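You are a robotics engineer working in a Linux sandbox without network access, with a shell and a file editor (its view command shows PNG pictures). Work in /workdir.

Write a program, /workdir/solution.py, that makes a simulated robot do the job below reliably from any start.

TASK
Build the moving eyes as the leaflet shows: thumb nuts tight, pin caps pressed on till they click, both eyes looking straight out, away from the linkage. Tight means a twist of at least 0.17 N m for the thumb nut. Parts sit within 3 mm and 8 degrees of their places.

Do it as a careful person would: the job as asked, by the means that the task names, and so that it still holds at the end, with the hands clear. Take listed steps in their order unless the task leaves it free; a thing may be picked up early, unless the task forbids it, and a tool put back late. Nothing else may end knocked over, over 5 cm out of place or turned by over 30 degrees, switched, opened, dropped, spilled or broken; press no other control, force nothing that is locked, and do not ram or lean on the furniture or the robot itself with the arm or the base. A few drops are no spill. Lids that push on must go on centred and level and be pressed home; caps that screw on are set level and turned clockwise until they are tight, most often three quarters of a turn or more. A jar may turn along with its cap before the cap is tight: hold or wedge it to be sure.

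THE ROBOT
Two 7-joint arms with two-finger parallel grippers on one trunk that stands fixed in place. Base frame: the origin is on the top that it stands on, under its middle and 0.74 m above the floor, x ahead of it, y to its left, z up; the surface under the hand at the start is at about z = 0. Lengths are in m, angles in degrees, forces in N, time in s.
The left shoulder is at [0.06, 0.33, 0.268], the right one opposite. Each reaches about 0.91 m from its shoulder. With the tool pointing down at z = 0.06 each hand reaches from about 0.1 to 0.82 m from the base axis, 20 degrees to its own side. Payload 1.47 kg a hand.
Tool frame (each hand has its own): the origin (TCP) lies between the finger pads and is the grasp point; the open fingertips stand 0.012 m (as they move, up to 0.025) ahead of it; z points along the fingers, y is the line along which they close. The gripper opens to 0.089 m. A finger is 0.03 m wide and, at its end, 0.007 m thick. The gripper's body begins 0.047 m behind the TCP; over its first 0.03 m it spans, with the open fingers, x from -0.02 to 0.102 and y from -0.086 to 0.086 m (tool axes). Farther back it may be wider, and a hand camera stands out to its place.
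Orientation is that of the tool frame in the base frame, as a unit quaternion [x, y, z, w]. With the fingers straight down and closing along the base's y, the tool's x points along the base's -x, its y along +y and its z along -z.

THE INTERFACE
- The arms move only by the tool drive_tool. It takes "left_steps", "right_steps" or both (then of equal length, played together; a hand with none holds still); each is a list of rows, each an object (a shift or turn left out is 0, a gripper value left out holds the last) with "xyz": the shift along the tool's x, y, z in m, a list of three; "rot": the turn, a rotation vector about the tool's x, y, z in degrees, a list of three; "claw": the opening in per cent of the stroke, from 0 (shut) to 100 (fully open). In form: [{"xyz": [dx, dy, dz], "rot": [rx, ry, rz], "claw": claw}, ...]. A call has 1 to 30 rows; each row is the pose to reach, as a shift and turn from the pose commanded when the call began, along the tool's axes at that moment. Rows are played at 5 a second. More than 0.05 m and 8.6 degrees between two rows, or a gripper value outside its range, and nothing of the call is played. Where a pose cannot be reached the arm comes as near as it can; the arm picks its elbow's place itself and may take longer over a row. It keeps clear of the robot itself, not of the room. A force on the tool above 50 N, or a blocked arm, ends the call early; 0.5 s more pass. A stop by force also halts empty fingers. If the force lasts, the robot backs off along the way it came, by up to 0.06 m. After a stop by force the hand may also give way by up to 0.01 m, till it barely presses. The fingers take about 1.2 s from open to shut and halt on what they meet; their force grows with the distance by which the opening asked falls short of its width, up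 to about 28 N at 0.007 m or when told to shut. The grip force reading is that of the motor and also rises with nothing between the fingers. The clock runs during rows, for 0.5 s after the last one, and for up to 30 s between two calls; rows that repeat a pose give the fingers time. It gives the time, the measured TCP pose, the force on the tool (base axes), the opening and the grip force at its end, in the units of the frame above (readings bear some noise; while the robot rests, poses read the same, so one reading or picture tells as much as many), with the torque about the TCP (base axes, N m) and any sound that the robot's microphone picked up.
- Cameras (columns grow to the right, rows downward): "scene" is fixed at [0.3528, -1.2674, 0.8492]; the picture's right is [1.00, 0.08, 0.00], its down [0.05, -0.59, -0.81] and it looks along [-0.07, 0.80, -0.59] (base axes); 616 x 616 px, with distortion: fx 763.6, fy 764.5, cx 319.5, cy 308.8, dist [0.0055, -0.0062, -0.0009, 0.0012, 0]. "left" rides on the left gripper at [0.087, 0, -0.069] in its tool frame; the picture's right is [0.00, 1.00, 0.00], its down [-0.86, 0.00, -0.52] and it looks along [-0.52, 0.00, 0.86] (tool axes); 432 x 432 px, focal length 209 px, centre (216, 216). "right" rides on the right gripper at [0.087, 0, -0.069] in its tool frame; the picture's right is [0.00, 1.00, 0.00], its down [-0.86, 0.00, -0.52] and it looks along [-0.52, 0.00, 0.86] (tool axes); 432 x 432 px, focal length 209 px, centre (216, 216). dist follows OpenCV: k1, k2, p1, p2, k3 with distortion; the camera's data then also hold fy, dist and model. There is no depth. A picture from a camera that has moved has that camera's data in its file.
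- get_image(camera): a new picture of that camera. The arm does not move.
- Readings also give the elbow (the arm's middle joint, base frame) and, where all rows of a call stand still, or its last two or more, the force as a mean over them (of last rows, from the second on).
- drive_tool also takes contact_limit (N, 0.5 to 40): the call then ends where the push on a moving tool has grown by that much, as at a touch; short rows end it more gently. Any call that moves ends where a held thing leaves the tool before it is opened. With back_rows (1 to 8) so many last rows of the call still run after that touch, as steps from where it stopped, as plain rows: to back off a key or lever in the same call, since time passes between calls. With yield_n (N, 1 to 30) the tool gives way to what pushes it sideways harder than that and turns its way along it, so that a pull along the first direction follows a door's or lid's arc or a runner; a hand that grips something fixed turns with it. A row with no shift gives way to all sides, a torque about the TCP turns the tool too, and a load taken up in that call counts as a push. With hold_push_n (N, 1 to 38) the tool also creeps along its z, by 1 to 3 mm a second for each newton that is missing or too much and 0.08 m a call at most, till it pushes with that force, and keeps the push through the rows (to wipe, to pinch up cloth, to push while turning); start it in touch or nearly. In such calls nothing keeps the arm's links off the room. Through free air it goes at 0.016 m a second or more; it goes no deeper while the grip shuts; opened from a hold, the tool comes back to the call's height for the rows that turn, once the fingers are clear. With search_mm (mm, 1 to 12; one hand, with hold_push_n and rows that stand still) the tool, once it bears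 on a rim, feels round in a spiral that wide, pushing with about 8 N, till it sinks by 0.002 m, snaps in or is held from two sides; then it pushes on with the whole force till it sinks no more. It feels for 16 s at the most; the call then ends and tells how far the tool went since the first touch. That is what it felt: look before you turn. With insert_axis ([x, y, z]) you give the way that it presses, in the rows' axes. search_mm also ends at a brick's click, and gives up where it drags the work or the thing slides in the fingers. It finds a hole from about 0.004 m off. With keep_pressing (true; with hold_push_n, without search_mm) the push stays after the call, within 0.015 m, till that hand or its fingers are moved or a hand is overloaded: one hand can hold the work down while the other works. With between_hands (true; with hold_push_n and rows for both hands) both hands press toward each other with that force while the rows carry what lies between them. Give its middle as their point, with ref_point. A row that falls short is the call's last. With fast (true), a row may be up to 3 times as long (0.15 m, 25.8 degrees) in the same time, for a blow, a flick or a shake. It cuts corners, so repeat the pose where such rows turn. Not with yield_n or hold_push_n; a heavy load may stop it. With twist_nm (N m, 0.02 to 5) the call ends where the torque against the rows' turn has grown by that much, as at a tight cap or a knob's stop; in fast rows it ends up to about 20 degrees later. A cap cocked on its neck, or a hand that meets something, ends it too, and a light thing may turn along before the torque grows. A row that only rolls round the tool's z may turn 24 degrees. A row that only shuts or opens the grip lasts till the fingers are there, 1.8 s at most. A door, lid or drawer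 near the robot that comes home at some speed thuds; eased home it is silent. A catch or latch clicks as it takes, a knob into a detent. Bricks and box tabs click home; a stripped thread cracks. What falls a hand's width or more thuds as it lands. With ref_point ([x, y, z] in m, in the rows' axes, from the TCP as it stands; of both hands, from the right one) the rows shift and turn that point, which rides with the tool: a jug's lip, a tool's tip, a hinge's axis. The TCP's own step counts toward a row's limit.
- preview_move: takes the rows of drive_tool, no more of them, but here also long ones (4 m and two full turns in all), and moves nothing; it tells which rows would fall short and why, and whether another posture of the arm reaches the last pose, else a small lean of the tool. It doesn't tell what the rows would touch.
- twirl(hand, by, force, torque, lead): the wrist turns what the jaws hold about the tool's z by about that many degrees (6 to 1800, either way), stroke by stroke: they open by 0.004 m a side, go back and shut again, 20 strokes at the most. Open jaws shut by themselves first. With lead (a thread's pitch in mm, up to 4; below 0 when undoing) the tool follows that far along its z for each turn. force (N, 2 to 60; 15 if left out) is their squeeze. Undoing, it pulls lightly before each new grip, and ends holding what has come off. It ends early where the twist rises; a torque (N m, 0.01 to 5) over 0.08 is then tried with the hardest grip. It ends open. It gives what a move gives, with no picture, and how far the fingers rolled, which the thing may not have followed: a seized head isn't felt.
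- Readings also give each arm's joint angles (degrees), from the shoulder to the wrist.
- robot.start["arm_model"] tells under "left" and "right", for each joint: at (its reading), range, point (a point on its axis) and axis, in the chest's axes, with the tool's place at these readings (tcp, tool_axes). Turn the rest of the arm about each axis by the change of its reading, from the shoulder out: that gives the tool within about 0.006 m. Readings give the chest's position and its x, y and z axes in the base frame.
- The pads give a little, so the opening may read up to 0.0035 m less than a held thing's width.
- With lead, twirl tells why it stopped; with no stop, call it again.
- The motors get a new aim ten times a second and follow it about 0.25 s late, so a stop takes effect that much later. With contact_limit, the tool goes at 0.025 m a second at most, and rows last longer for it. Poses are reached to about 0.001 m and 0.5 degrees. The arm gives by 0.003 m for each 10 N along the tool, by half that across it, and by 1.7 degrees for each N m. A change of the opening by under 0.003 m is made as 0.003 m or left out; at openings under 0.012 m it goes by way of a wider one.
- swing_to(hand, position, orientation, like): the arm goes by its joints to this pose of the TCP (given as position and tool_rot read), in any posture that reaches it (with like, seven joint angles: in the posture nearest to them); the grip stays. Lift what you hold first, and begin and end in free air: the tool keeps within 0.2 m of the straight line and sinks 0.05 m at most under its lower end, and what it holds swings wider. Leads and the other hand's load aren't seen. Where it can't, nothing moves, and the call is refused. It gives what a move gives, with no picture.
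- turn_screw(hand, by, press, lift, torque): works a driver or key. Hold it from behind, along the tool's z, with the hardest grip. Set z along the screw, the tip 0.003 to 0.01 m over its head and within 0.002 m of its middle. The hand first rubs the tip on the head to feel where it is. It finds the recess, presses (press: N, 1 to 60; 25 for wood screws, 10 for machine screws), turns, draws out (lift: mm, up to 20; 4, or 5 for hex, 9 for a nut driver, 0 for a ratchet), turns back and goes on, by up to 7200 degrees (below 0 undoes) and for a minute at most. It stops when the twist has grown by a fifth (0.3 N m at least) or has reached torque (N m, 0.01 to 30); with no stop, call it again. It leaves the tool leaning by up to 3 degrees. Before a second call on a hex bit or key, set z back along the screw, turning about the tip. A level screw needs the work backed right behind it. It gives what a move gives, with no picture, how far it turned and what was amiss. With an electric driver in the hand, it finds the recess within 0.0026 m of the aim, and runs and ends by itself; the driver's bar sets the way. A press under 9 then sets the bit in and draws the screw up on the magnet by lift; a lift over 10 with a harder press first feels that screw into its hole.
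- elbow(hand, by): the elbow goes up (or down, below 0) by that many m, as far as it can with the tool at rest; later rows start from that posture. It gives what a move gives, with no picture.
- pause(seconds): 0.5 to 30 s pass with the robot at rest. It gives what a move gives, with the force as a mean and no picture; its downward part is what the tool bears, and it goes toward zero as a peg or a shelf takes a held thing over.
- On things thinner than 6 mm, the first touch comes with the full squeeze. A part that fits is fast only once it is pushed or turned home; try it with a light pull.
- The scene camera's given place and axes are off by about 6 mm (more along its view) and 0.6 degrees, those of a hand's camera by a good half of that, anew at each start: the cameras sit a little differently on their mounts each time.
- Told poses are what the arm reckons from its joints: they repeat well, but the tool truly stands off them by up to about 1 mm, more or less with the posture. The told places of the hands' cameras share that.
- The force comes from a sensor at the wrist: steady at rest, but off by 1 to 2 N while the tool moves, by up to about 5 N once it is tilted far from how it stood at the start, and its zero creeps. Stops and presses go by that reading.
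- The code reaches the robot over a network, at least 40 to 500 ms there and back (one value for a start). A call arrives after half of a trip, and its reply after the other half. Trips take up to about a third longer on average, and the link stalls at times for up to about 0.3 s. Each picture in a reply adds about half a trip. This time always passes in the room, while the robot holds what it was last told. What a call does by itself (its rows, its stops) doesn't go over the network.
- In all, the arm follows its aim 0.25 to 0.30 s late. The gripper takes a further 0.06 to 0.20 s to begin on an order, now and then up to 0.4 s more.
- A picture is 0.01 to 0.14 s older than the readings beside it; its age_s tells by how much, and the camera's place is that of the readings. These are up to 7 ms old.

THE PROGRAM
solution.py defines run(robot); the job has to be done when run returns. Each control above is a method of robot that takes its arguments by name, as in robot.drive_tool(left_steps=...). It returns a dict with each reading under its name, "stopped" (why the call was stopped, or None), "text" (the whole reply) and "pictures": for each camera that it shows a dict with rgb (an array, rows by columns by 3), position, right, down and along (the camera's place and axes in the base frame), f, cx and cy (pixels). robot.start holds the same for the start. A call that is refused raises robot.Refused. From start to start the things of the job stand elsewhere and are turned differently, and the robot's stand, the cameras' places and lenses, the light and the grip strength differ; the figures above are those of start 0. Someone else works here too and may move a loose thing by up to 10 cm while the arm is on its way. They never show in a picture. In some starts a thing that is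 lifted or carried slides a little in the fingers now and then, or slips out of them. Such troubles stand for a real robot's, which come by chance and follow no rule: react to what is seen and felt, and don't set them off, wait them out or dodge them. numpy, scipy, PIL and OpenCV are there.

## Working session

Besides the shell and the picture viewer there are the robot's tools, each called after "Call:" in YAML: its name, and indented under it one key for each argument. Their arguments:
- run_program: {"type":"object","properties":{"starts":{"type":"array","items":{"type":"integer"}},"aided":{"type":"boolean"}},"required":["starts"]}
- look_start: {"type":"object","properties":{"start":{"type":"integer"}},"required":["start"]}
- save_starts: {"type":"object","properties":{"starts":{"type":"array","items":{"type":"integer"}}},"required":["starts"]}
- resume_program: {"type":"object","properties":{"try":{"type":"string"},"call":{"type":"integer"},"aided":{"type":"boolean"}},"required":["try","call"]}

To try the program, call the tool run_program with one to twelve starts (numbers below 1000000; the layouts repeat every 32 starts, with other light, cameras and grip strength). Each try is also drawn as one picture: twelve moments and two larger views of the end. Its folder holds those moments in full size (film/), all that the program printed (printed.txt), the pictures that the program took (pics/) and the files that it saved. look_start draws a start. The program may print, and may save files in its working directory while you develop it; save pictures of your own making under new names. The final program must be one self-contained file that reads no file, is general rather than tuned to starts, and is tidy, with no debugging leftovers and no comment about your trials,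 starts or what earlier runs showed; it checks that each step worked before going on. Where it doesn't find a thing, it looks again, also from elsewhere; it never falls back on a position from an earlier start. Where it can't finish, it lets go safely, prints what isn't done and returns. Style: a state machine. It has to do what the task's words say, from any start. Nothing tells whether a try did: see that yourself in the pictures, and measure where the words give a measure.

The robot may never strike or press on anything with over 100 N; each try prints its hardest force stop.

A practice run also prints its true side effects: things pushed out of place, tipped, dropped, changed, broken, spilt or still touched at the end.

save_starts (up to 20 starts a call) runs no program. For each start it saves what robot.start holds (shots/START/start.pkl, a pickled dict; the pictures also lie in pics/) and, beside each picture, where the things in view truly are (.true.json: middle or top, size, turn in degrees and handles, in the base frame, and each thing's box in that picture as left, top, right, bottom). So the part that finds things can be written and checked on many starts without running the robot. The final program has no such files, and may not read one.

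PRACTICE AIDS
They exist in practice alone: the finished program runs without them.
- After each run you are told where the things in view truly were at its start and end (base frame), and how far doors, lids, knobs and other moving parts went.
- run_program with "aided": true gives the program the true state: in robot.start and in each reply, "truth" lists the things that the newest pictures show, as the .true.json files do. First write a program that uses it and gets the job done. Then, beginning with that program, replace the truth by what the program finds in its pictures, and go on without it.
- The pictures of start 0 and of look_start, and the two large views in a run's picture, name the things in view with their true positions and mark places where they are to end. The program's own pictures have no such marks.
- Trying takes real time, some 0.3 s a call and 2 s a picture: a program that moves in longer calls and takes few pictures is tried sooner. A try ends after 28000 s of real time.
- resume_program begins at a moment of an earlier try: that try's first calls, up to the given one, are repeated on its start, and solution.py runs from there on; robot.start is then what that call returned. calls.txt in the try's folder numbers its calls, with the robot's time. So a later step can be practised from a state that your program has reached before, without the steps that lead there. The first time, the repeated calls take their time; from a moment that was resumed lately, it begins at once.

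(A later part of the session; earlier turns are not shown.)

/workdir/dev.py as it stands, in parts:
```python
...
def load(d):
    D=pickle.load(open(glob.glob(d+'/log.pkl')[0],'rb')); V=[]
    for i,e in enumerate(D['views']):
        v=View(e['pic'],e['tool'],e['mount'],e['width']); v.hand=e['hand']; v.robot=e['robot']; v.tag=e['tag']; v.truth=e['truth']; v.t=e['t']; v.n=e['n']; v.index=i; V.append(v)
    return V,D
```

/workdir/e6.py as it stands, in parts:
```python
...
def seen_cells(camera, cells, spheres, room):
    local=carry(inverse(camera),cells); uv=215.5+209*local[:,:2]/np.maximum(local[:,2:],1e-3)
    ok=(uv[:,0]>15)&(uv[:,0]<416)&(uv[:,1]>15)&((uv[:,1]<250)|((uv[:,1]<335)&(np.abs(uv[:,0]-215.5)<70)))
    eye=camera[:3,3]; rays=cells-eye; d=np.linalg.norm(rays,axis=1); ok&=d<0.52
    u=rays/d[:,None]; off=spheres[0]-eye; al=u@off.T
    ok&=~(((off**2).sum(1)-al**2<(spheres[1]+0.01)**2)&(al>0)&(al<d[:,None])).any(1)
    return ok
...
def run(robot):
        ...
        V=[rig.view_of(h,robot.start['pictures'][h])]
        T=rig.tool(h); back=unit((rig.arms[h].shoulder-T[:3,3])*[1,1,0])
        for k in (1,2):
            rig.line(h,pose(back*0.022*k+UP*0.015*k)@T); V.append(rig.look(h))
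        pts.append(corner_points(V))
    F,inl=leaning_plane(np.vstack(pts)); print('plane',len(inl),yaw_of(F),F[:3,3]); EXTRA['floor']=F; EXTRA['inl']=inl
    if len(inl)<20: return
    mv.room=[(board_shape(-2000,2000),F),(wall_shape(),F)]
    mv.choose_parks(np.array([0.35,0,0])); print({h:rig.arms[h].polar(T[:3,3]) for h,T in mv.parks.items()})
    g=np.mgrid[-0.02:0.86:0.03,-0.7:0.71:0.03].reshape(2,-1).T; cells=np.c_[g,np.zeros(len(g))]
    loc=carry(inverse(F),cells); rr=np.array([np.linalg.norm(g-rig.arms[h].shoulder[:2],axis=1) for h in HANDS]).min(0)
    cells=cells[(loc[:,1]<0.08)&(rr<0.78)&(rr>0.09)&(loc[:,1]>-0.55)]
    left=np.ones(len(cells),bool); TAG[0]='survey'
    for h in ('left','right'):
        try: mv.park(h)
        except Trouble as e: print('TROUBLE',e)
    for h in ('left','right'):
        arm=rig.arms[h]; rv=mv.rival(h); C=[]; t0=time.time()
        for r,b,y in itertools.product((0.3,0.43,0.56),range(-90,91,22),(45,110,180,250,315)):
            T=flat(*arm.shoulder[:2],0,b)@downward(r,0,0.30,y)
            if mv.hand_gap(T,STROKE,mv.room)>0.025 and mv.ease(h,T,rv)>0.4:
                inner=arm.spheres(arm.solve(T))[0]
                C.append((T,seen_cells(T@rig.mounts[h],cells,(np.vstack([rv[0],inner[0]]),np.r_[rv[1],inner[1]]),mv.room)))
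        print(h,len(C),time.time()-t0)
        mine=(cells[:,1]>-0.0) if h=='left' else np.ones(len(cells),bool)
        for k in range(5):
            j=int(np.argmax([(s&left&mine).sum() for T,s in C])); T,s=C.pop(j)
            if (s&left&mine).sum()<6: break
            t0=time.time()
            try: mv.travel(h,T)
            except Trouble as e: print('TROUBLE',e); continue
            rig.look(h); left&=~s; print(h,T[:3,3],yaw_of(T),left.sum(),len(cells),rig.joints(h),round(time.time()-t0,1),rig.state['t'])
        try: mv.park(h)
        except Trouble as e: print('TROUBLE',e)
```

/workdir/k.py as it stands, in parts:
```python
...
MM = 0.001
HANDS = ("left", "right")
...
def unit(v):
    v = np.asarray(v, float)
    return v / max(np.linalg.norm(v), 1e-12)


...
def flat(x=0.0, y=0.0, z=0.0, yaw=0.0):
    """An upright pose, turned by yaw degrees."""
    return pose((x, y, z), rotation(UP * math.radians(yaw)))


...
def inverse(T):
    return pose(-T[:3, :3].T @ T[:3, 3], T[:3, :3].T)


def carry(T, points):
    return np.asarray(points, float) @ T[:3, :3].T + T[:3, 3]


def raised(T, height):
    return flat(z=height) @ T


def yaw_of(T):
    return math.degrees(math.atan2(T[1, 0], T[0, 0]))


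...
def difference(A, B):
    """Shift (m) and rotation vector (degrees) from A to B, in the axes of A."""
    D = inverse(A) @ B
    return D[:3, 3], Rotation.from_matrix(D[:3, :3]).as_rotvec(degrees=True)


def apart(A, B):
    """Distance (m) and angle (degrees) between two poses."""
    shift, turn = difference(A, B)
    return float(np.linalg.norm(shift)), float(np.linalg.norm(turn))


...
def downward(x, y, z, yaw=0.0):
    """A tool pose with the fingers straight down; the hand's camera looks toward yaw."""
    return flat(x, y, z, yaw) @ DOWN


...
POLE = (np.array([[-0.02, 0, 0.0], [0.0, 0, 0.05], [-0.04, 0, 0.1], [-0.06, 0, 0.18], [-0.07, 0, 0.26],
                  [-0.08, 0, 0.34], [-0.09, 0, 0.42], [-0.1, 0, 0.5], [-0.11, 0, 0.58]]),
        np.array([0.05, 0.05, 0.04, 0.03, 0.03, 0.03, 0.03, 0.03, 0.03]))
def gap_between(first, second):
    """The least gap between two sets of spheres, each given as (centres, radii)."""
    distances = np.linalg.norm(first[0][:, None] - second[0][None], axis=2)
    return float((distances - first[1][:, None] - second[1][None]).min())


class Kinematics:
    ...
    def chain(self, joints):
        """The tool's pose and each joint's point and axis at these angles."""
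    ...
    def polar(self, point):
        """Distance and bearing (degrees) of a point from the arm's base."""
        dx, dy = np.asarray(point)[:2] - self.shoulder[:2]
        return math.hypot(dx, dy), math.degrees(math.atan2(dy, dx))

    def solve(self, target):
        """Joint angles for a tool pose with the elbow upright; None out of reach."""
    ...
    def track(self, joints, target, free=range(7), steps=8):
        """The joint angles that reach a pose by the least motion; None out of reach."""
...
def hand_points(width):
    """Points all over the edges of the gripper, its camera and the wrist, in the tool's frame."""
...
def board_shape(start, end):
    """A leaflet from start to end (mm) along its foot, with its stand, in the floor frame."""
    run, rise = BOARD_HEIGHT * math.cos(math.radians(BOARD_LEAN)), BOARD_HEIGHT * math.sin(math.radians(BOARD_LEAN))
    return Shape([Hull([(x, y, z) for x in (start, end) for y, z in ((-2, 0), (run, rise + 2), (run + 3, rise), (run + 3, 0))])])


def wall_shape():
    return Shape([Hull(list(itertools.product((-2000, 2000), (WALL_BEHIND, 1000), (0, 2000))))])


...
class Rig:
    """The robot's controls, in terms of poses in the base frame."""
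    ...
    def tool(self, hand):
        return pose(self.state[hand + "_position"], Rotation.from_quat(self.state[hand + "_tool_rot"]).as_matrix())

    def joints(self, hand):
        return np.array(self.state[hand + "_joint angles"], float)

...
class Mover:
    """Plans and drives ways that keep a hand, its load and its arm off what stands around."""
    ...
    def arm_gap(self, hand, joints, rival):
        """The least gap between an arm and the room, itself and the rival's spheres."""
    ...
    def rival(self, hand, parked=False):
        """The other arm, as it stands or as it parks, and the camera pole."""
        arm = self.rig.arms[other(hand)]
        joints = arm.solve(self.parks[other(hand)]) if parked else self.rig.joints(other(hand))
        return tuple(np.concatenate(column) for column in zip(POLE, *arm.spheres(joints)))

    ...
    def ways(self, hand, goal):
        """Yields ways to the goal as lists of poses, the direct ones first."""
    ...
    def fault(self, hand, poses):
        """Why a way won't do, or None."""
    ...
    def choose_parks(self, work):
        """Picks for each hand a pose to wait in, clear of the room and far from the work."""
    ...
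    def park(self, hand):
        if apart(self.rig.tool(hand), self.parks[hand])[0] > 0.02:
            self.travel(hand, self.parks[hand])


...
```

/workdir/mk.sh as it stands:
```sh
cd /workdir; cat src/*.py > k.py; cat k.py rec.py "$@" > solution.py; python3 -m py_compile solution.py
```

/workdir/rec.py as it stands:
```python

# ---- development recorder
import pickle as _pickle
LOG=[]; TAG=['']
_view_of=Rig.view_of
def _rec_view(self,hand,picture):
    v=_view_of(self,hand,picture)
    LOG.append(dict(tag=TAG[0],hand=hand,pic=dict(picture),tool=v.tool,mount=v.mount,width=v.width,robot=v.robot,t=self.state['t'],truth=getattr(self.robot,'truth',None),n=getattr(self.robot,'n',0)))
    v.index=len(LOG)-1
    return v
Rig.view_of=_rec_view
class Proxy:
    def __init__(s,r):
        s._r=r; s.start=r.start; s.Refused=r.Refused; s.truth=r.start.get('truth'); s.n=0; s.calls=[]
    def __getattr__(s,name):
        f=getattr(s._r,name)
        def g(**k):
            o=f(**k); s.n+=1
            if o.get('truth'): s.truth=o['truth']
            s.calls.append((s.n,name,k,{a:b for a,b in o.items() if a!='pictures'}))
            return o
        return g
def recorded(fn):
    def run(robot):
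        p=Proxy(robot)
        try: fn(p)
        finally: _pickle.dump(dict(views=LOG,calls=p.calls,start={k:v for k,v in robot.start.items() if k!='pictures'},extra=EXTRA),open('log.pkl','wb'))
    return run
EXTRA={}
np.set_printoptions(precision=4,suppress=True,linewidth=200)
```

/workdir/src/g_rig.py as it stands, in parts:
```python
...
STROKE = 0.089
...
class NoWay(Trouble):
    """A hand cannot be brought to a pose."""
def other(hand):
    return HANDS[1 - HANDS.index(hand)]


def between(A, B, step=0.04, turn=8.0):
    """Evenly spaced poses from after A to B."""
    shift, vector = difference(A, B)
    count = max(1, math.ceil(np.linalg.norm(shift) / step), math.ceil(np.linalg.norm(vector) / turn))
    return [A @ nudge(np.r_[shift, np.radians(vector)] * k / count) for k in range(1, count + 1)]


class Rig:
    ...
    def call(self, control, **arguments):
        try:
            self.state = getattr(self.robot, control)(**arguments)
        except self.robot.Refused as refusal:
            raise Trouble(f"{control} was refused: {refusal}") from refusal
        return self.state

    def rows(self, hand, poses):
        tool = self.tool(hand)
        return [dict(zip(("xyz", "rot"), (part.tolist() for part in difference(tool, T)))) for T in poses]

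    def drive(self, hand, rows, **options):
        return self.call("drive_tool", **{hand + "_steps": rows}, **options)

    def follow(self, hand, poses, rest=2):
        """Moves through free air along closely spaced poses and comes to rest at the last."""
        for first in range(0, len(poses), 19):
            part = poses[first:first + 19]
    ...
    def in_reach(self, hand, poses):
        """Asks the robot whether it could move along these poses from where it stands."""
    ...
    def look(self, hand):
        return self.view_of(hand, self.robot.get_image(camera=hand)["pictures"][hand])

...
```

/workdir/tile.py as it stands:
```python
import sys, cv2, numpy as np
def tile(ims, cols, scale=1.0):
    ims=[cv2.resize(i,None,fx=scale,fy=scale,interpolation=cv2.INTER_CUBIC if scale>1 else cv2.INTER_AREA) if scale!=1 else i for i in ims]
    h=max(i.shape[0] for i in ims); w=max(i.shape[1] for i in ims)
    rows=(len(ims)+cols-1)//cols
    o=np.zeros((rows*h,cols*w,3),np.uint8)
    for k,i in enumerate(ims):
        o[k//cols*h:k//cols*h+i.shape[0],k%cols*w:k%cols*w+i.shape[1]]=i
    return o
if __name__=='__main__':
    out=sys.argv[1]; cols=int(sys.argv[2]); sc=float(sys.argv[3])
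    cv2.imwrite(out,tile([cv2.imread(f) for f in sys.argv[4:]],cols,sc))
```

Call:
run_program:
  starts: [0,15]
  aided: true

```text
start 0: the program ran to its end; ended at 53 s after 39 calls; force stops 0; side effects: none; picture: runs/012_start0/film.png
truly, at the start (base frame, m): eye drive plate middle [0.381, -0.175, 0.024], turned -135.0 degrees; white spacer middle [0.488, -0.27, 0.009], turned -58.0 degrees; blue eye lever middle [0.179, -0.185, 0.013], turned -145.0 degrees; eyeball middle [0.183, -0.055, 0.017], turned 155.0 degrees; white spacer middle [0.05, -0.059, 0.009], turned -84.0 degrees; blue eye lever middle [0.245, 0.13, 0.013], turned -125.0 degrees; eyeball middle [0.244, 0.042, 0.017], turned -54.0 degrees; gear motor middle [0.477, -0.338, 0.017], turned -33.0 degrees; motor strap middle [0.286, -0.379, 0.004], turned -114.0 degrees; orange crank wheel middle [0.557, -0.298, 0.014], turned -108.0 degrees; red tie bar middle [0.165, 0.056, 0.012], turned 49.0 degrees; green link middle [0.573, -0.221, 0.004], turned -27.0 degrees; thumb nut middle [0.405, -0.476, 0.007], turned 68.0 degrees; thumb nut middle [0.71, -0.111, 0.007], turned 164.0 degrees; pin cap middle [0.189, 0.01, 0.007], turned 54.0 degrees; pin cap middle [0.381, -0.388, 0.007], turned -23.0 degrees
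truly, at the end (base frame, m): eye drive plate middle [0.381, -0.175, 0.024], turned -135.0 degrees; white spacer middle [0.488, -0.27, 0.009], turned -58.0 degrees; blue eye lever middle [0.179, -0.185, 0.013], turned -145.0 degrees; eyeball middle [0.183, -0.055, 0.017], turned 155.0 degrees; white spacer middle [0.05, -0.059, 0.009], turned -84.0 degrees; blue eye lever middle [0.245, 0.13, 0.013], turned -125.0 degrees; eyeball middle [0.244, 0.042, 0.017], turned -54.0 degrees; gear motor middle [0.477, -0.338, 0.017], turned -33.0 degrees; motor strap middle [0.286, -0.379, 0.004], turned -114.0 degrees; orange crank wheel middle [0.557, -0.298, 0.014], turned -108.0 degrees; red tie bar middle [0.165, 0.056, 0.012], turned 49.0 degrees; green link middle [0.573, -0.221, 0.004], turned -27.0 degrees; thumb nut middle [0.405, -0.476, 0.007], turned 68.0 degrees; thumb nut middle [0.71, -0.111, 0.007], turned 164.0 degrees; pin cap middle [0.077, 0.057, 0.007], turned 15.0 degrees; pin cap middle [0.189, 0.01, 0.007], turned 54.0 degrees
plane 196 -43.0 [0.2153 0.2309 0.    ]
{'left': (0.34, 140.0), 'right': (0.34, -59.99999999999999)}
TROUBLE the left hand has no way to [-0.2    0.549  0.33 ]
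left 34 0.09430909156799316
left [0.2685 0.1142 0.3   ] -116.00000000000001 498 682 [ 41.8 -35.6   3.1 136.7   1.9  78.8 -72. ] 3.2 16.9
TROUBLE the left hand has no way to [-0.2    0.549  0.33 ]
right 110 0.24179387092590332
right [ 0.4897 -0.345   0.3   ] 68.00000000000001 221 682 [ -8.9  -9.3   6.4 115.    1.   74.6 -70.8] 4.1 24.2
right [ 0.2829 -0.1293  0.3   ] -93.0 132 682 [ 20.2 -36.9  16.2 136.1  10.   80.1 124.4] 5.5 32.0
right [ 0.5715 -0.5578  0.3   ] -94.0 72 682 [-10.5  16.8 -16.6  84.5   5.   79.2  67. ] 3.4 36.2
right [ 0.4897 -0.345   0.3   ] -72.0 41 682 [  3.   -9.8  -4.6 115.5  -0.8  74.2  70.6] 1.8 38.5
right [ 0.0599 -0.63    0.3   ] 135.0 35 682 [-77.7 -36.1  -9.4 136.6  -5.4  79.  140.4] 5.4 46.1

start 15: the program ran to its end; ended at 72 s after 49 calls; force stops 0; side effects: none; picture: runs/012_start15/film.png
truly, at the start (base frame, m): eye drive plate middle [0.296, 0.301, 0.024], turned -90.0 degrees; white spacer middle [0.159, 0.402, 0.009], turned -3.0 degrees; blue eye lever middle [0.24, 0.462, 0.013], turned 153.0 degrees; eyeball middle [0.425, 0.327, 0.017], turned -109.0 degrees; white spacer middle [0.277, 0.515, 0.009], turned -59.0 degrees; blue eye lever middle [0.346, 0.59, 0.013], turned 35.0 degrees; eyeball middle [0.212, 0.613, 0.017], turned 156.0 degrees; motor strap middle [0.428, 0.227, 0.004], turned 119.0 degrees; orange crank wheel middle [0.249, 0.118, 0.014], turned 166.0 degrees; red tie bar middle [0.541, 0.577, 0.012], turned 23.0 degrees; green link middle [0.381, 0.141, 0.004], turned 25.0 degrees; thumb nut middle [0.302, 0.072, 0.007], turned 170.0 degrees; thumb nut middle [0.418, -0.014, 0.007], turned 147.0 degrees; pin cap middle [0.317, 0.511, 0.007], turned -150.0 degrees;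 pin cap middle [0.196, 0.543, 0.007], turned -171.0 degrees; pin cap middle [0.178, 0.198, 0.007], turned 177.0 degrees
truly, at the end (base frame, m): eye drive plate middle [0.296, 0.301, 0.024], turned -90.0 degrees; white spacer middle [0.159, 0.402, 0.009], turned -3.0 degrees; blue eye lever middle [0.24, 0.462, 0.013], turned 153.0 degrees; eyeball middle [0.425, 0.327, 0.017], turned -109.0 degrees; white spacer middle [0.277, 0.515, 0.009], turned -59.0 degrees; blue eye lever middle [0.346, 0.59, 0.013], turned 35.0 degrees; eyeball middle [0.212, 0.613, 0.017], turned 156.0 degrees; gear motor middle [0.115, 0.189, 0.017], turned 88.0 degrees; motor strap middle [0.428, 0.227, 0.004], turned 119.0 degrees; orange crank wheel middle [0.249, 0.118, 0.014], turned 166.0 degrees; red tie bar middle [0.541, 0.577, 0.012], turned 23.0 degrees; green link middle [0.381, 0.141, 0.004], turned 25.0 degrees; thumb nut middle [0.302, 0.072, 0.007], turned 170.0 degrees; thumb nut middle [0.418, -0.014, 0.007], turned 147.0 degrees; pin cap middle [0.317, 0.511, 0.007], turned -150.0 degrees; pin cap middle [0.196, 0.543, 0.007], turned -171.0 degrees
plane 89 -89.0 [0.4756 0.0083 0.    ]
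{'left': (0.34, 59.99999999999999), 'right': (0.34, -59.99999999999999)}
TROUBLE the right hand has no way to [ 0.23  -0.624  0.33 ]
left 88 0.22263646125793457
left [0.3597 0.3196 0.3   ] -2.000000000000007 598 868 [-15.6 -36.5  13.3 136.5   8.   79.3  -8.3] 4.0 20.4
left [0.2828 0.5308 0.3   ] -93.0 515 868 [ -29.5  -36.    -9.2  136.4   -5.8   79.2 -128.8] 4.2 26.4
left [0.1723 0.0519 0.3   ] 66.99999999999999 360 868 [ 51.7 -36.6  12.  136.6   7.5  79.3 127.2] 6.4 35.9
TROUBLE the left hand has no way to [0.334 0.208 0.3  ]
left [0.334  0.2081 0.3   ] 110.99999999999999 345 868 [ 30.4 -35.9  -4.8 136.8  -2.9  78.7 138. ] 3.0 41.8
right 115 0.27017736434936523
right [ 0.334  -0.4519  0.3   ] 110.99999999999999 106 868 [   0.9  -37.9  -18.5  136.4  -11.3   80.1 -122.8] 4.4 54.1
right [ 0.2828 -0.1292  0.3   ] 112.00000000000001 45 868 [ 27.  -36.4  11.3 136.6   6.8  79.3 -77. ] 3.7 59.5
right [ 0.2683 -0.5457  0.3   ] 88.99999999999999 15 868 [ -36.3  -35.6   -7.1  136.4   -4.3   78.9 -130.7] 4.0 65.6
```

```bash
cd /workdir && cat > fake.py <<'E'
from dev import *
class Fake:
    class Refused(Exception): pass
    def __init__(s,start): s.start=start
    def preview_move(s,**k): return {'text':'ok'}
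def rig_at(D,n=None):
    r=Rig(Fake(D['start']))
    for c in D['calls']:
        if n is not None and c[0]>n: break
        if 'left_position' in c[3]: r.state=c[3]
    return r
E
cat > tmp/t3.py <<'E'
import sys; sys.path.insert(0,'/workdir')
from fake import *
from collections import Counter
for d,h in (('runs/012_start0','left'),('runs/012_start15','right')):
    V,D=load(d); rig=rig_at(D,8); mv=Mover(rig); F=D['extra']['floor']
    mv.room=[(board_shape(-2000,2000),F),(wall_shape(),F)]; mv.choose_parks(np.array([0.35,0,0]))
    print(rig.tool(h)[:3,3],rig.joints(h),rig.arms[h].solve(mv.parks[h]), mv.arm_gap(h,rig.joints(h),mv.rival(h)))
    print([(len(p),mv.fault(h,p)) for p in mv.ways(h,mv.parks[h])])
    for c in D['calls']:
        if c[1]=='preview_move': print(c[0],c[3]['text'][:300])
        if c[1]=='elbow': print(c[0],'elbow',c[3]['text'][:100])
E
python3 tmp/t3.py
```

```text
[ 0.361 -0.002  0.367] [  16.5   -6.3   29.1  100.1    3.1   85.4 -134.8] [-139.994  -27.001    0.     125.951    0.001   81.045    0.013] 0.10520920187312544
[(45, 'hand'), (45, 'hand'), (45, 'hand'), (45, 'hand'), (45, 'hand'), (45, 'hand'), (45, 'hand'), (45, 'hand'), (45, 'hand'), (45, 'hand'), (45, 'hand'), (45, 'hand'), (45, 'hand'), (45, 'hand'), (45, 'hand'), (45, 'hand'), (45, 'hand'), (45, 'hand'), (45, 'hand'), (45, 'hand'), (45, 'hand'), (45, 'hand'), (45, 'hand'), (45, 'hand'), (45, 'hand'), (45, 'hand'), (45, 'hand'), (45, 'hand'), (45, 'hand'), (45, 'hand'), (45, 'hand'), (45, 'hand')]
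9 elbow t: 7.6
left_position: [0.3609, -0.002, 0.3674]
left_tool_rot: [0.0, 1.0, 0.0, 0.0]
left_ft_force: [0
10 every row is in reach
12 every row is in reach
14 elbow t: 16.9
left_position: [0.2685, 0.1146, 0.2998]
left_tool_rot: [-0.53, 0.848, -0.001, -0.001]
left_f
16 elbow t: 18.5
left_position: [0.2684, 0.1146, 0.3]
left_tool_rot: [-0.53, 0.848, -0.001, -0.001]
left_ft_f
17 every row is in reach
20 every row is in reach
23 elbow t: 32.0
left_position: [0.2684, 0.1146, 0.3]
left_tool_rot: [-0.53, 0.848, -0.001, 0.0]
left_ft_forc
25 every row is in reach
28 every row is in reach
31 every row is in reach
34 elbow t: 46.1
left_position: [0.2684, 0.1145, 0.2999]
left_tool_rot: [-0.53, 0.848, -0.001, 0.0]
left_ft_f
36 every row is in reach
39 elbow t: 53.3
left_position: [0.2684, 0.1145, 0.2999]
left_tool_rot: [-0.53, 0.848, -0.001, 0.0]
left_ft_f
[0.36  0.005 0.311] [  43.    -5.8    4.9  109.6    0.5   76.1 -132.3] [-59.979 -27.003   0.    125.978  -0.002  81.011   0.016] 0.20573812279786524
[(34, None), (34, None), (35, None), (35, None), (34, None), (34, None), (34, None), (35, None), (35, None), (35, None), (35, None), (34, None), (34, None), (34, None), (35, None), (35, None), (35, None), (35, None), (34, None), (34, None), (34, None), (35, None), (35, None), (35, None), (35, None), (34, None), (34, None), (34, None), (35, None), (35, None), (35, None), (35, None)]
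9 every row is in reach
11 right hand would fall short: row 23, 24, 25, 26, 27, 28, 29, 30 (row 23: the arm would meet the robot's body; short by 0.008 m and 138.0 degrees; another posture of the arm reaches the last pose)
12 right hand would fall short: row 23, 24, 25, 26, 27, 28, 29, 30 (row 23: the arm would meet the robot's body; short by 0.009 m and 142.0 degrees; another posture of the arm reaches the last pose)
13 right hand would fall short: row 23, 24, 25, 26, 27, 28, 29, 30 (row 23: the arm would meet the robot's body; short by 0.007 m and 130.0 degrees; another posture of the arm reaches the last pose)
14 right hand would fall short: row 23, 24, 25, 26, 27, 28, 29, 30 (row 23: the arm would meet the robot's body; short by 0.009 m and 144.0 degrees; another posture of the arm reaches the last pose)
15 right hand would fall short: row 23, 24, 25, 26, 27, 28, 29, 30 (row 23: the arm would meet the robot's body; short by 0.008 m and 138.0 degrees; another posture of the arm reaches the last pose)
16 every row is in reach
18 elbow t: 20.4
left_position: [0.3606, 0.3191, 0.2996]
left_tool_rot: [1.0, -0.017, 0.001, 0.0]
left_ft_for
20 every row is in reach
22 elbow t: 26.4
left_position: [0.2831, 0.5309, 0.3008]
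left_tool_rot: [-0.689, 0.725, 0.003, 0.001]
left_ft
24 every row is in reach
27 elbow t: 35.9
left_position: [0.1726, 0.0522, 0.3002]
left_tool_rot: [0.833, 0.553, -0.002, 0.001]
left_ft
29 elbow t: 38.1
left_position: [0.1722, 0.0521, 0.3006]
left_tool_rot: [0.833, 0.553, -0.002, 0.001]
left_ft
30 every row is in reach
33 every row is in reach
35 elbow t: 48.4
left_position: [0.2307, 0.6236, 0.3303]
left_tool_rot: [0.867, 0.499, -0.002, -0.002]
left_f
36 every row is in reach
38 elbow t: 54.1
left_position: [0.2305, 0.6238, 0.331]
left_tool_rot: [0.867, 0.499, -0.001, -0.002]
left_ft
40 every row is in reach
42 elbow t: 59.5
left_position: [0.2306, 0.6238, 0.331]
left_tool_rot: [0.867, 0.499, -0.001, -0.002]
left_ft
44 every row is in reach
46 elbow t: 65.6
left_position: [0.2305, 0.6238, 0.331]
left_tool_rot: [0.867, 0.499, -0.001, -0.002]
left_ft
48 every row is in reach
```

```bash
cd /workdir && cat > src/h_motion.py <<'E'


# ---------------------------------------------------------------- free-air motion

LAST_JOINT_ROOM = 12
VIA_HEIGHTS = (0.0, 0.09, 0.125, 0.17, 0.24, 0.33)


def joined(*sets):
    """Several sets of spheres as one."""
    return tuple(np.concatenate(column) for column in zip(*sets))


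def thinned(corners, step=0.044, turn=8.0):
    """The way through these corners, in as few poses as the limits of a row allow."""
    dense = [T for a, b in zip(corners, corners[1:]) for T in between(a, b, step / 4, turn / 4)]
    poses = [corners[0]]
    for T, after in zip(dense, dense[1:]):
        distance, angle = apart(poses[-1], after)
        if distance > step or angle > turn:
            poses.append(T)
    return poses[1:] + [corners[-1]]


def hand_gap(T, width, things, load=()):
    """The least gap between a hand at pose T, with the points of its load, and some (shape, pose)s."""
    points = carry(T, np.vstack([hand_points(round(width / MM)), np.reshape(load, (-1, 3))]))
    low, high = points.min(0) - 0.05, points.max(0) + 0.05
    gap = 0.05
    for shape, place in things:
        corners = carry(place, shape.corners)
        if (corners.max(0) > low).all() and (corners.min(0) < high).all():
            near = points[points[:, 2] < corners[:, 2].max() + gap]
            gap = min(gap, shape.distance(carry(inverse(place), near)).min(initial=1.0))
    return gap


class Mover:
    """Plans and drives ways that keep a hand, its load and its arm off what stands around."""

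    def __init__(self, rig):
        self.rig = rig
        self.room = []
        self.clutter = []
        self.loads = {hand: np.zeros((0, 3)) for hand in HANDS}

    def standing(self, hand):
        return joined(POLE, *self.rig.arms[hand].spheres(self.rig.joints(hand)))

    def column(self, hand):
        """The parts of an arm that cannot get out of the way, and the camera pole."""
        centres, radii = self.rig.arms[hand].spheres(self.rig.joints(hand))[0]
        return joined(POLE, (centres[:5], radii[:5]))

    def arm_gap(self, hand, joints, rival):
        """The least gap between an arm and the room, itself and a rival set of spheres."""
        inner, outer = self.rig.arms[hand].spheres(joints)
        gaps = [gap_between((inner[0][:6], inner[1][:6]), (outer[0][3:], outer[1][3:])),
                gap_between(joined(inner, outer), rival)]
        centres, radii = np.vstack([inner[0][6:], outer[0][:6]]), np.r_[inner[1][6:], outer[1][:6]]
        gaps += [(shape.distance(carry(inverse(place), centres)) - radii).min() for shape, place in self.room]
        return min(gaps)

    def ease(self, hand, T):
        """How easily the arm takes a pose: from 1 down to 0, and 0 where it cannot."""
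        arm = self.rig.arms[hand]
        joints = arm.solve(T)
        if joints is None:
            return 0.0
        spare = arm.limits[6, 1] - abs(joints[6]) - LAST_JOINT_ROOM
        gap = self.arm_gap(hand, joints, self.column(other(hand)))
        return float(np.clip(min(arm.slack(joints) / 20, spare / 25, gap / 0.04), 0, 1))

    def via(self, hand, T, height, drawn):
        """The pose lifted to a height and, if drawn, brought to an easy distance from the arm's base."""
        radius, bearing = self.rig.arms[hand].polar(carry(T, (0, 0, -0.25)))
        shift = np.clip(radius, 0.34, 0.52) - radius if drawn else 0.0
        bearing = math.radians(bearing)
        return flat(shift * math.cos(bearing), shift * math.sin(bearing), max(0.0, height - T[2, 3])) @ T

    def sweep(self, hand, first, last, radius):
        """Poses from first to last by an even turn of the joints, at midway that far out if a radius is given."""
        arm = self.rig.arms[hand]
        stations = [arm.track(self.rig.joints(hand), first, steps=20), arm.solve(last)]
        if stations[0] is None or stations[1] is None:
            return None
        if radius:
            halfway = (stations[0] + stations[1]) / 2
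            middle = arm.chain(halfway)[0]
            middle[:3, 3] = carry(flat(*arm.shoulder[:2], max(first[2, 3], last[2, 3]), arm.polar(middle[:3, 3])[1]),
                                  (radius, 0, 0))
            stations.insert(1, arm.track(halfway, middle, steps=20))
            if stations[1] is None:
                return None
        poses = []
        for a, b in zip(stations, stations[1:]):
            count = math.ceil(max(abs(b - a)[[0, 2, 6]].sum() / 12, abs(b - a).max() / 6, 1))
            poses += [arm.chain(a + (b - a) * k / count)[0] for k in range(1, count + 1)]
        return poses

    def ways(self, hand, goal):
        """Yields ways to the goal as lists of poses, the direct and low ones first."""
        start = self.rig.tool(hand)
        distance, angle = apart(start, goal)
        if distance < 0.15 and angle < 100:
            yield between(start, goal)
        lowest = min(start[2, 3], goal[2, 3])
        for height in sorted({max(height, lowest) for height in VIA_HEIGHTS}):
            for drawn, radius, lift in ((False, 0, 0), (False, 0.3, 0), (False, 0.42, 0), (True, 0, 0), (True, 0.3, 0),
                                        (True, 0, 0.07), (True, 0.3, 0.07), (True, 0.42, 0.07)):
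                first, last = self.via(hand, start, height, drawn), self.via(hand, goal, height, drawn)
                poses = self.sweep(hand, first, last, radius) if height > lowest or not lift else None
                if poses:
                    up, down = (raised(T, min(lift, via[2, 3] - T[2, 3])) for T, via in ((start, first), (goal, last)))
                    yield thinned([start, up, first, *poses, down, goal])

    def rehearse(self, hand, poses, rival):
        """The arm's joint angles along a way; None if it is out of reach or comes too near something."""
        arm, course = self.rig.arms[hand], [self.rig.joints(hand)]
        width, load, ends = self.rig.width(hand), self.loads[hand], (self.rig.tool(hand), poses[-1])
        groups = [(things, margin, np.array([hand_gap(T, width, things, load) for T in ends]))
                  for things, margin in ((self.room, 0.022), (self.clutter, 0.015))]
        slack, gap = min(0.0, arm.slack(course[0]) - 1), min(0.0, self.arm_gap(hand, course[0], rival) - 2 * MM)
        for T in poses:
            joints = arm.track(course[-1], T)
            if joints is None or arm.slack(joints) < slack or abs(joints[6]) > arm.limits[6, 1] - 1:
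                return None
            away = np.array([apart(T, end)[0] for end in ends])
            if self.arm_gap(hand, joints, rival) < gap or any(
                    hand_gap(T, width, things, load) < min(margin, *(0.7 * gaps + 0.03 * away - MM))
                    for things, margin, gaps in groups):
                return None
            course.append(joints)
        return course

    def travel(self, hand, goal, alone=False):
        """Takes the hand to a pose through free air; unless alone, the other arm makes room first."""
        rival = self.standing(other(hand)) if alone else self.column(other(hand))
        for attempt in range(2):
            tries = 0
            for poses in self.ways(hand, goal):
                course = self.rehearse(hand, poses, rival)
                if course is None:
                    continue
                if (alone or self.make_room(hand, course)) and (len(poses) < 3 or self.rig.in_reach(hand, poses)):
                    self.rig.follow(hand, poses)
                    self.raise_elbow(hand, 0.07)
                    return
                tries += 1
                if tries > 4:
                    break
            if attempt or not self.raise_elbow(hand, 0.02):
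                raise NoWay(f"the {hand} hand has no way to {np.round(goal[:3, 3], 3)}")

    def make_room(self, hand, course):
        """Moves the other arm aside if it stands near this arm's course; tells whether the course is free."""
        swept = joined(*[part for joints in course[::2] + course[-1:] for part in self.rig.arms[hand].spheres(joints)])
        idle, arm = other(hand), self.rig.arms[other(hand)]
        gap = gap_between(joined(*arm.spheres(self.rig.joints(idle))), swept)
        if gap > 0.05:
            return True
        options = []
        for T, spheres in self.waiting_poses(idle):
            room = gap_between(spheres, swept)
            if room > max(gap + 0.015, 0.01):
                options.append((min(room, 0.15) + 0.2 * min(abs(T[1, 3]), 0.55) - 0.1 * T[0, 3], T))
        for _, T in sorted(options, key=lambda option: -option[0])[:4]:
            try:
                self.travel(idle, T, alone=True)
                return True
            except NoWay:
                continue
        return gap > 0.005

    def waiting_poses(self, hand):
        """Yields folded, high poses of an arm, from facing inward round to where the room stops it."""
        arm, side = self.rig.arms[hand], 1 if hand == "left" else -1
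        for height in (0.36, 0.52):
            for bearing in side * np.arange(-60, 101, 15):
                T = flat(*arm.shoulder[:2], 0, bearing) @ downward(0.29, 0, height, 180)
                joints = arm.solve(T)
                if hand_gap(T, STROKE, self.room) < 0.03 or self.arm_gap(hand, joints, POLE) < 0.005:
                    if side * bearing > -40:
                        break
                else:
                    yield T, joined(*arm.spheres(joints))

    def raise_elbow(self, hand, allowed):
        """Brings an elbow that has drifted aside by more than allowed back upright; tells whether it did."""
        arm = self.rig.arms[hand]
        upright = arm.solve(self.rig.tool(hand))
        if upright is None:
            return False
        if np.linalg.norm(arm.chain(upright)[1][3] - arm.chain(self.rig.joints(hand))[1][3]) < allowed:
            return False
        try:
            self.rig.call("elbow", hand=hand, by=0.25)
        except Trouble:
            return False
        return True
E
python3 - <<'E'
p='/workdir/src/g_rig.py'; s=open(p).read()
old=s[s.index('    def rows(self'):s.index('    def drive(self')]
new='''    def rows(self, hand, poses):
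        """Rows for drive_tool, with turns that run on evenly past half a round."""
        tool, rows, last = self.tool(hand), [], np.zeros(3)
        for T in poses:
            shift, turn = difference(tool, T)
            last = min(turn, turn - 360 * unit(turn), key=lambda vector: np.linalg.norm(vector - last))
            rows.append({"xyz": shift.tolist(), "rot": last.tolist()})
        return rows

'''
s=s.replace(old,new); open(p,'w').write(s)
p='/workdir/e6.py'; s=open(p).read()
s=s.replace("    mv.choose_parks(np.array([0.35,0,0])); print({h:rig.arms[h].polar(T[:3,3]) for h,T in mv.parks.items()})\n","")
s=s.replace('''    for h in ('left','right'):
        try: mv.park(h)
        except Trouble as e: print('TROUBLE',e)
''','').replace('''        try: mv.park(h)
        except Trouble as e: print('TROUBLE',e)
''','').replace('mv.rival(h)','mv.column(other(h))').replace('mv.hand_gap','hand_gap').replace('mv.ease(h,T,rv)','mv.ease(h,T)')
s=s.replace("rig.look(h); left&=~s; print(h,T[:3,3],yaw_of(T),left.sum(),len(cells),rig.joints(h),round(time.time()-t0,1),rig.state['t'])","v=rig.look(h); left&=~seen_cells(v.camera,cells,v.robot,mv.room)")
s=s.replace("        print(h,len(C),time.time()-t0)\n","")
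s+="    print(left.sum(),len(cells),rig.state['t'])\n"
open(p,'w').write(s)
E
sh mk.sh e6.py
```

```text
(no output)
```

Call:
run_program:
  starts: [0,15,20,29]

```text
start 0: the program ran to its end; ended at 34 s after 27 calls; force stops 0; side effects: none; picture: runs/013_start0/film.png
truly, at the start (base frame, m): eye drive plate middle [0.381, -0.175, 0.024], turned -135.0 degrees; white spacer middle [0.488, -0.27, 0.009], turned -58.0 degrees; blue eye lever middle [0.179, -0.185, 0.013], turned -145.0 degrees; eyeball middle [0.183, -0.055, 0.017], turned 155.0 degrees; white spacer middle [0.05, -0.059, 0.009], turned -84.0 degrees; blue eye lever middle [0.245, 0.13, 0.013], turned -125.0 degrees; eyeball middle [0.244, 0.042, 0.017], turned -54.0 degrees; gear motor middle [0.477, -0.338, 0.017], turned -33.0 degrees; motor strap middle [0.286, -0.379, 0.004], turned -114.0 degrees; orange crank wheel middle [0.557, -0.298, 0.014], turned -108.0 degrees; red tie bar middle [0.165, 0.056, 0.012], turned 49.0 degrees; green link middle [0.573, -0.221, 0.004], turned -27.0 degrees; thumb nut middle [0.405, -0.476, 0.007], turned 68.0 degrees; thumb nut middle [0.71, -0.111, 0.007], turned 164.0 degrees; pin cap middle [0.189, 0.01, 0.007], turned 54.0 degrees; pin cap middle [0.381, -0.388, 0.007], turned -23.0 degrees
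truly, at the end (base frame, m): eye drive plate middle [0.381, -0.175, 0.024], turned -135.0 degrees; white spacer middle [0.488, -0.27, 0.009], turned -58.0 degrees; blue eye lever middle [0.179, -0.185, 0.013], turned -145.0 degrees; eyeball middle [0.183, -0.055, 0.017], turned 155.0 degrees; white spacer middle [0.05, -0.059, 0.009], turned -84.0 degrees; blue eye lever middle [0.245, 0.13, 0.013], turned -125.0 degrees; eyeball middle [0.244, 0.042, 0.017], turned -54.0 degrees; gear motor middle [0.477, -0.338, 0.017], turned -33.0 degrees; motor strap middle [0.286, -0.379, 0.004], turned -114.0 degrees; orange crank wheel middle [0.557, -0.298, 0.014], turned -108.0 degrees; red tie bar middle [0.165, 0.056, 0.012], turned 49.0 degrees; green link middle [0.573, -0.221, 0.004], turned -27.0 degrees; thumb nut middle [0.405, -0.476, 0.007], turned 68.0 degrees; thumb nut middle [0.71, -0.111, 0.007], turned 164.0 degrees; pin cap middle [0.077, 0.057, 0.007], turned 15.0 degrees; pin cap middle [0.189, 0.01, 0.007], turned 54.0 degrees
plane 180 -43.0 [0.2152 0.2307 0.    ]
TROUBLE the right hand has no way to [0.099 0.229 0.3  ]
41 681 33.5

start 15: the program ran to its end; ended at 62 s after 37 calls; force stops 0; side effects: none; picture: runs/013_start15/film.png
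truly, at the start (base frame, m): eye drive plate middle [0.296, 0.301, 0.024], turned -90.0 degrees; white spacer middle [0.159, 0.402, 0.009], turned -3.0 degrees; blue eye lever middle [0.24, 0.462, 0.013], turned 153.0 degrees; eyeball middle [0.425, 0.327, 0.017], turned -109.0 degrees; white spacer middle [0.277, 0.515, 0.009], turned -59.0 degrees; blue eye lever middle [0.346, 0.59, 0.013], turned 35.0 degrees; eyeball middle [0.212, 0.613, 0.017], turned 156.0 degrees; motor strap middle [0.428, 0.227, 0.004], turned 119.0 degrees; orange crank wheel middle [0.249, 0.118, 0.014], turned 166.0 degrees; red tie bar middle [0.541, 0.577, 0.012], turned 23.0 degrees; green link middle [0.381, 0.141, 0.004], turned 25.0 degrees; thumb nut middle [0.302, 0.072, 0.007], turned 170.0 degrees; thumb nut middle [0.418, -0.014, 0.007], turned 147.0 degrees; pin cap middle [0.317, 0.511, 0.007], turned -150.0 degrees; pin cap middle [0.196, 0.543, 0.007], turned -171.0 degrees; pin cap middle [0.178, 0.198, 0.007], turned 177.0 degrees
truly, at the end (base frame, m): eye drive plate middle [0.296, 0.301, 0.024], turned -90.0 degrees; white spacer middle [0.159, 0.402, 0.009], turned -3.0 degrees; blue eye lever middle [0.24, 0.462, 0.013], turned 153.0 degrees; eyeball middle [0.425, 0.327, 0.017], turned -109.0 degrees; white spacer middle [0.277, 0.515, 0.009], turned -59.0 degrees; blue eye lever middle [0.346, 0.59, 0.013], turned 35.0 degrees; eyeball middle [0.212, 0.613, 0.017], turned 156.0 degrees; gear motor middle [0.115, 0.189, 0.017], turned 88.0 degrees; motor strap middle [0.428, 0.227, 0.004], turned 119.0 degrees; orange crank wheel middle [0.249, 0.118, 0.014], turned 166.0 degrees; red tie bar middle [0.541, 0.577, 0.012], turned 23.0 degrees; green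 link middle [0.381, 0.141, 0.004], turned 25.0 degrees; thumb nut middle [0.302, 0.072, 0.007], turned 170.0 degrees; thumb nut middle [0.418, -0.014, 0.007], turned 147.0 degrees; pin cap middle [0.317, 0.511, 0.007], turned -150.0 degrees; pin cap middle [0.196, 0.543, 0.007], turned -171.0 degrees
plane 89 -89.5 [0.4783 0.0042 0.    ]
20 880 61.8

start 20: the program ran to its end; ended at 81 s after 47 calls; force stops 0; side effects: none; picture: runs/013_start20/film.png
truly, at the start (base frame, m): eye drive plate middle [0.182, -0.131, 0.024], turned -104.0 degrees; white spacer middle [0.3, 0.085, 0.009], turned 13.0 degrees; blue eye lever middle [0.374, -0.103, 0.013], turned -35.0 degrees; eyeball middle [0.419, -0.004, 0.017], turned -2.0 degrees; white spacer middle [0.46, 0.059, 0.009], turned 110.0 degrees; blue eye lever middle [0.272, 0.148, 0.013], turned 55.0 degrees; eyeball middle [0.409, 0.144, 0.017], turned 74.0 degrees; gear motor middle [0.263, -0.343, 0.017], turned 166.0 degrees; motor strap middle [0.365, -0.191, 0.004], turned -68.0 degrees; orange crank wheel middle [0.477, -0.079, 0.014], turned 21.0 degrees; red tie bar middle [0.303, 0.32, 0.012], turned 140.0 degrees; green link middle [0.477, -0.224, 0.004], turned -135.0 degrees; thumb nut middle [0.377, -0.264, 0.007], turned -163.0 degrees; thumb nut middle [0.56, -0.335, 0.007], turned -165.0 degrees; pin cap middle [0.571, 0.245, 0.007], turned -158.0 degrees; pin cap middle [0.337, 0.027, 0.007], turned -50.0 degrees
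truly, at the end (base frame, m): eye drive plate middle [0.182, -0.131, 0.024], turned -104.0 degrees; white spacer middle [0.3, 0.085, 0.009], turned 13.0 degrees; blue eye lever middle [0.374, -0.103, 0.013], turned -35.0 degrees; eyeball middle [0.419, -0.004, 0.017], turned -2.0 degrees; white spacer middle [0.46, 0.059, 0.009], turned 110.0 degrees; blue eye lever middle [0.272, 0.148, 0.013], turned 55.0 degrees; eyeball middle [0.409, 0.144, 0.017], turned 74.0 degrees; gear motor middle [0.263, -0.343, 0.017], turned 166.0 degrees; motor strap middle [0.365, -0.191, 0.004], turned -68.0 degrees; orange crank wheel middle [0.477, -0.079, 0.014], turned 21.0 degrees; red tie bar middle [0.303, 0.32, 0.012], turned 140.0 degrees; green link middle [0.477, -0.224, 0.004], turned -135.0 degrees; thumb nut middle [0.377, -0.264, 0.007], turned -163.0 degrees; thumb nut middle [0.56, -0.335, 0.007], turned -165.0 degrees; pin cap middle [0.571, 0.245, 0.007], turned -158.0 degrees; pin cap middle [0.337, 0.027, 0.007], turned -50.0 degrees
plane 207 -89.5 [0.5306 0.0046 0.    ]
8 930 80.9

start 29: the program ran to its end; ended at 83 s after 47 calls; force stops 0; side effects: none; picture: runs/013_start29/film.png
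truly, at the start (base frame, m): eye drive plate middle [0.277, 0.099, 0.024], turned -179.0 degrees; white spacer middle [0.274, -0.041, 0.009], turned 2.0 degrees; blue eye lever middle [0.34, 0.357, 0.013], turned 11.0 degrees; eyeball middle [0.497, 0.441, 0.017], turned 17.0 degrees; white spacer middle [0.206, 0.227, 0.009], turned 176.0 degrees; blue eye lever middle [0.46, 0.23, 0.013], turned 84.0 degrees; eyeball middle [0.454, 0.102, 0.017], turned -178.0 degrees; gear motor middle [0.438, -0.132, 0.017], turned 65.0 degrees; motor strap middle [0.339, -0.168, 0.004], turned -73.0 degrees; orange crank wheel middle [0.179, -0.212, 0.014], turned -45.0 degrees; red tie bar middle [0.41, 0.317, 0.012], turned -2.0 degrees; green link middle [0.186, -0.114, 0.004], turned -58.0 degrees; thumb nut middle [0.274, -0.097, 0.007], turned 151.0 degrees; thumb nut middle [0.43, -0.226, 0.007], turned -36.0 degrees; pin cap middle [0.398, 0.212, 0.007], turned 25.0 degrees; pin cap middle [0.298, 0.213, 0.007], turned -9.0 degrees
truly, at the end (base frame, m): eye drive plate middle [0.277, 0.099, 0.024], turned -179.0 degrees; white spacer middle [0.274, -0.041, 0.009], turned 2.0 degrees; blue eye lever middle [0.34, 0.357, 0.013], turned 11.0 degrees; eyeball middle [0.497, 0.441, 0.017], turned 17.0 degrees; white spacer middle [0.206, 0.227, 0.009], turned 176.0 degrees; blue eye lever middle [0.46, 0.23, 0.013], turned 84.0 degrees; eyeball middle [0.454, 0.102, 0.017], turned -178.0 degrees; gear motor middle [0.438, -0.132, 0.017], turned 65.0 degrees; motor strap middle [0.339, -0.168, 0.004], turned -73.0 degrees; red tie bar middle [0.41, 0.317, 0.012], turned -2.0 degrees; green link middle [0.186, -0.114, 0.004], turned -58.0 degrees; thumb nut middle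 [0.274, -0.097, 0.007], turned 151.0 degrees; thumb nut middle [0.43, -0.226, 0.007], turned -36.0 degrees; pin cap middle [0.398, 0.212, 0.007], turned 25.0 degrees; pin cap middle [0.298, 0.213, 0.007], turned -9.0 degrees; pin cap middle [0.456, -0.023, 0.007], turned -135.0 degrees
plane 133 -90.5 [ 0.5321 -0.0046  0.    ]
9 930 81.9
```

```bash
cd /workdir && cat > tmp/t4.py <<'E'
import sys; sys.path.insert(0,'/workdir')
from dev import *
ims=[]
for d in sys.argv[1:]:
    V,D=load(d)
    for v in V:
        if v.tag=='survey':
            ims.append((255*(v.rgb[:360,:,::-1]/220.).clip(0,1)**0.7).astype(np.uint8))
cv2.imwrite('tmp/a.png',tile(ims[:12],4))
E
python3 tmp/t4.py runs/013_start0 runs/013_start20
```

```text
(no output)
```

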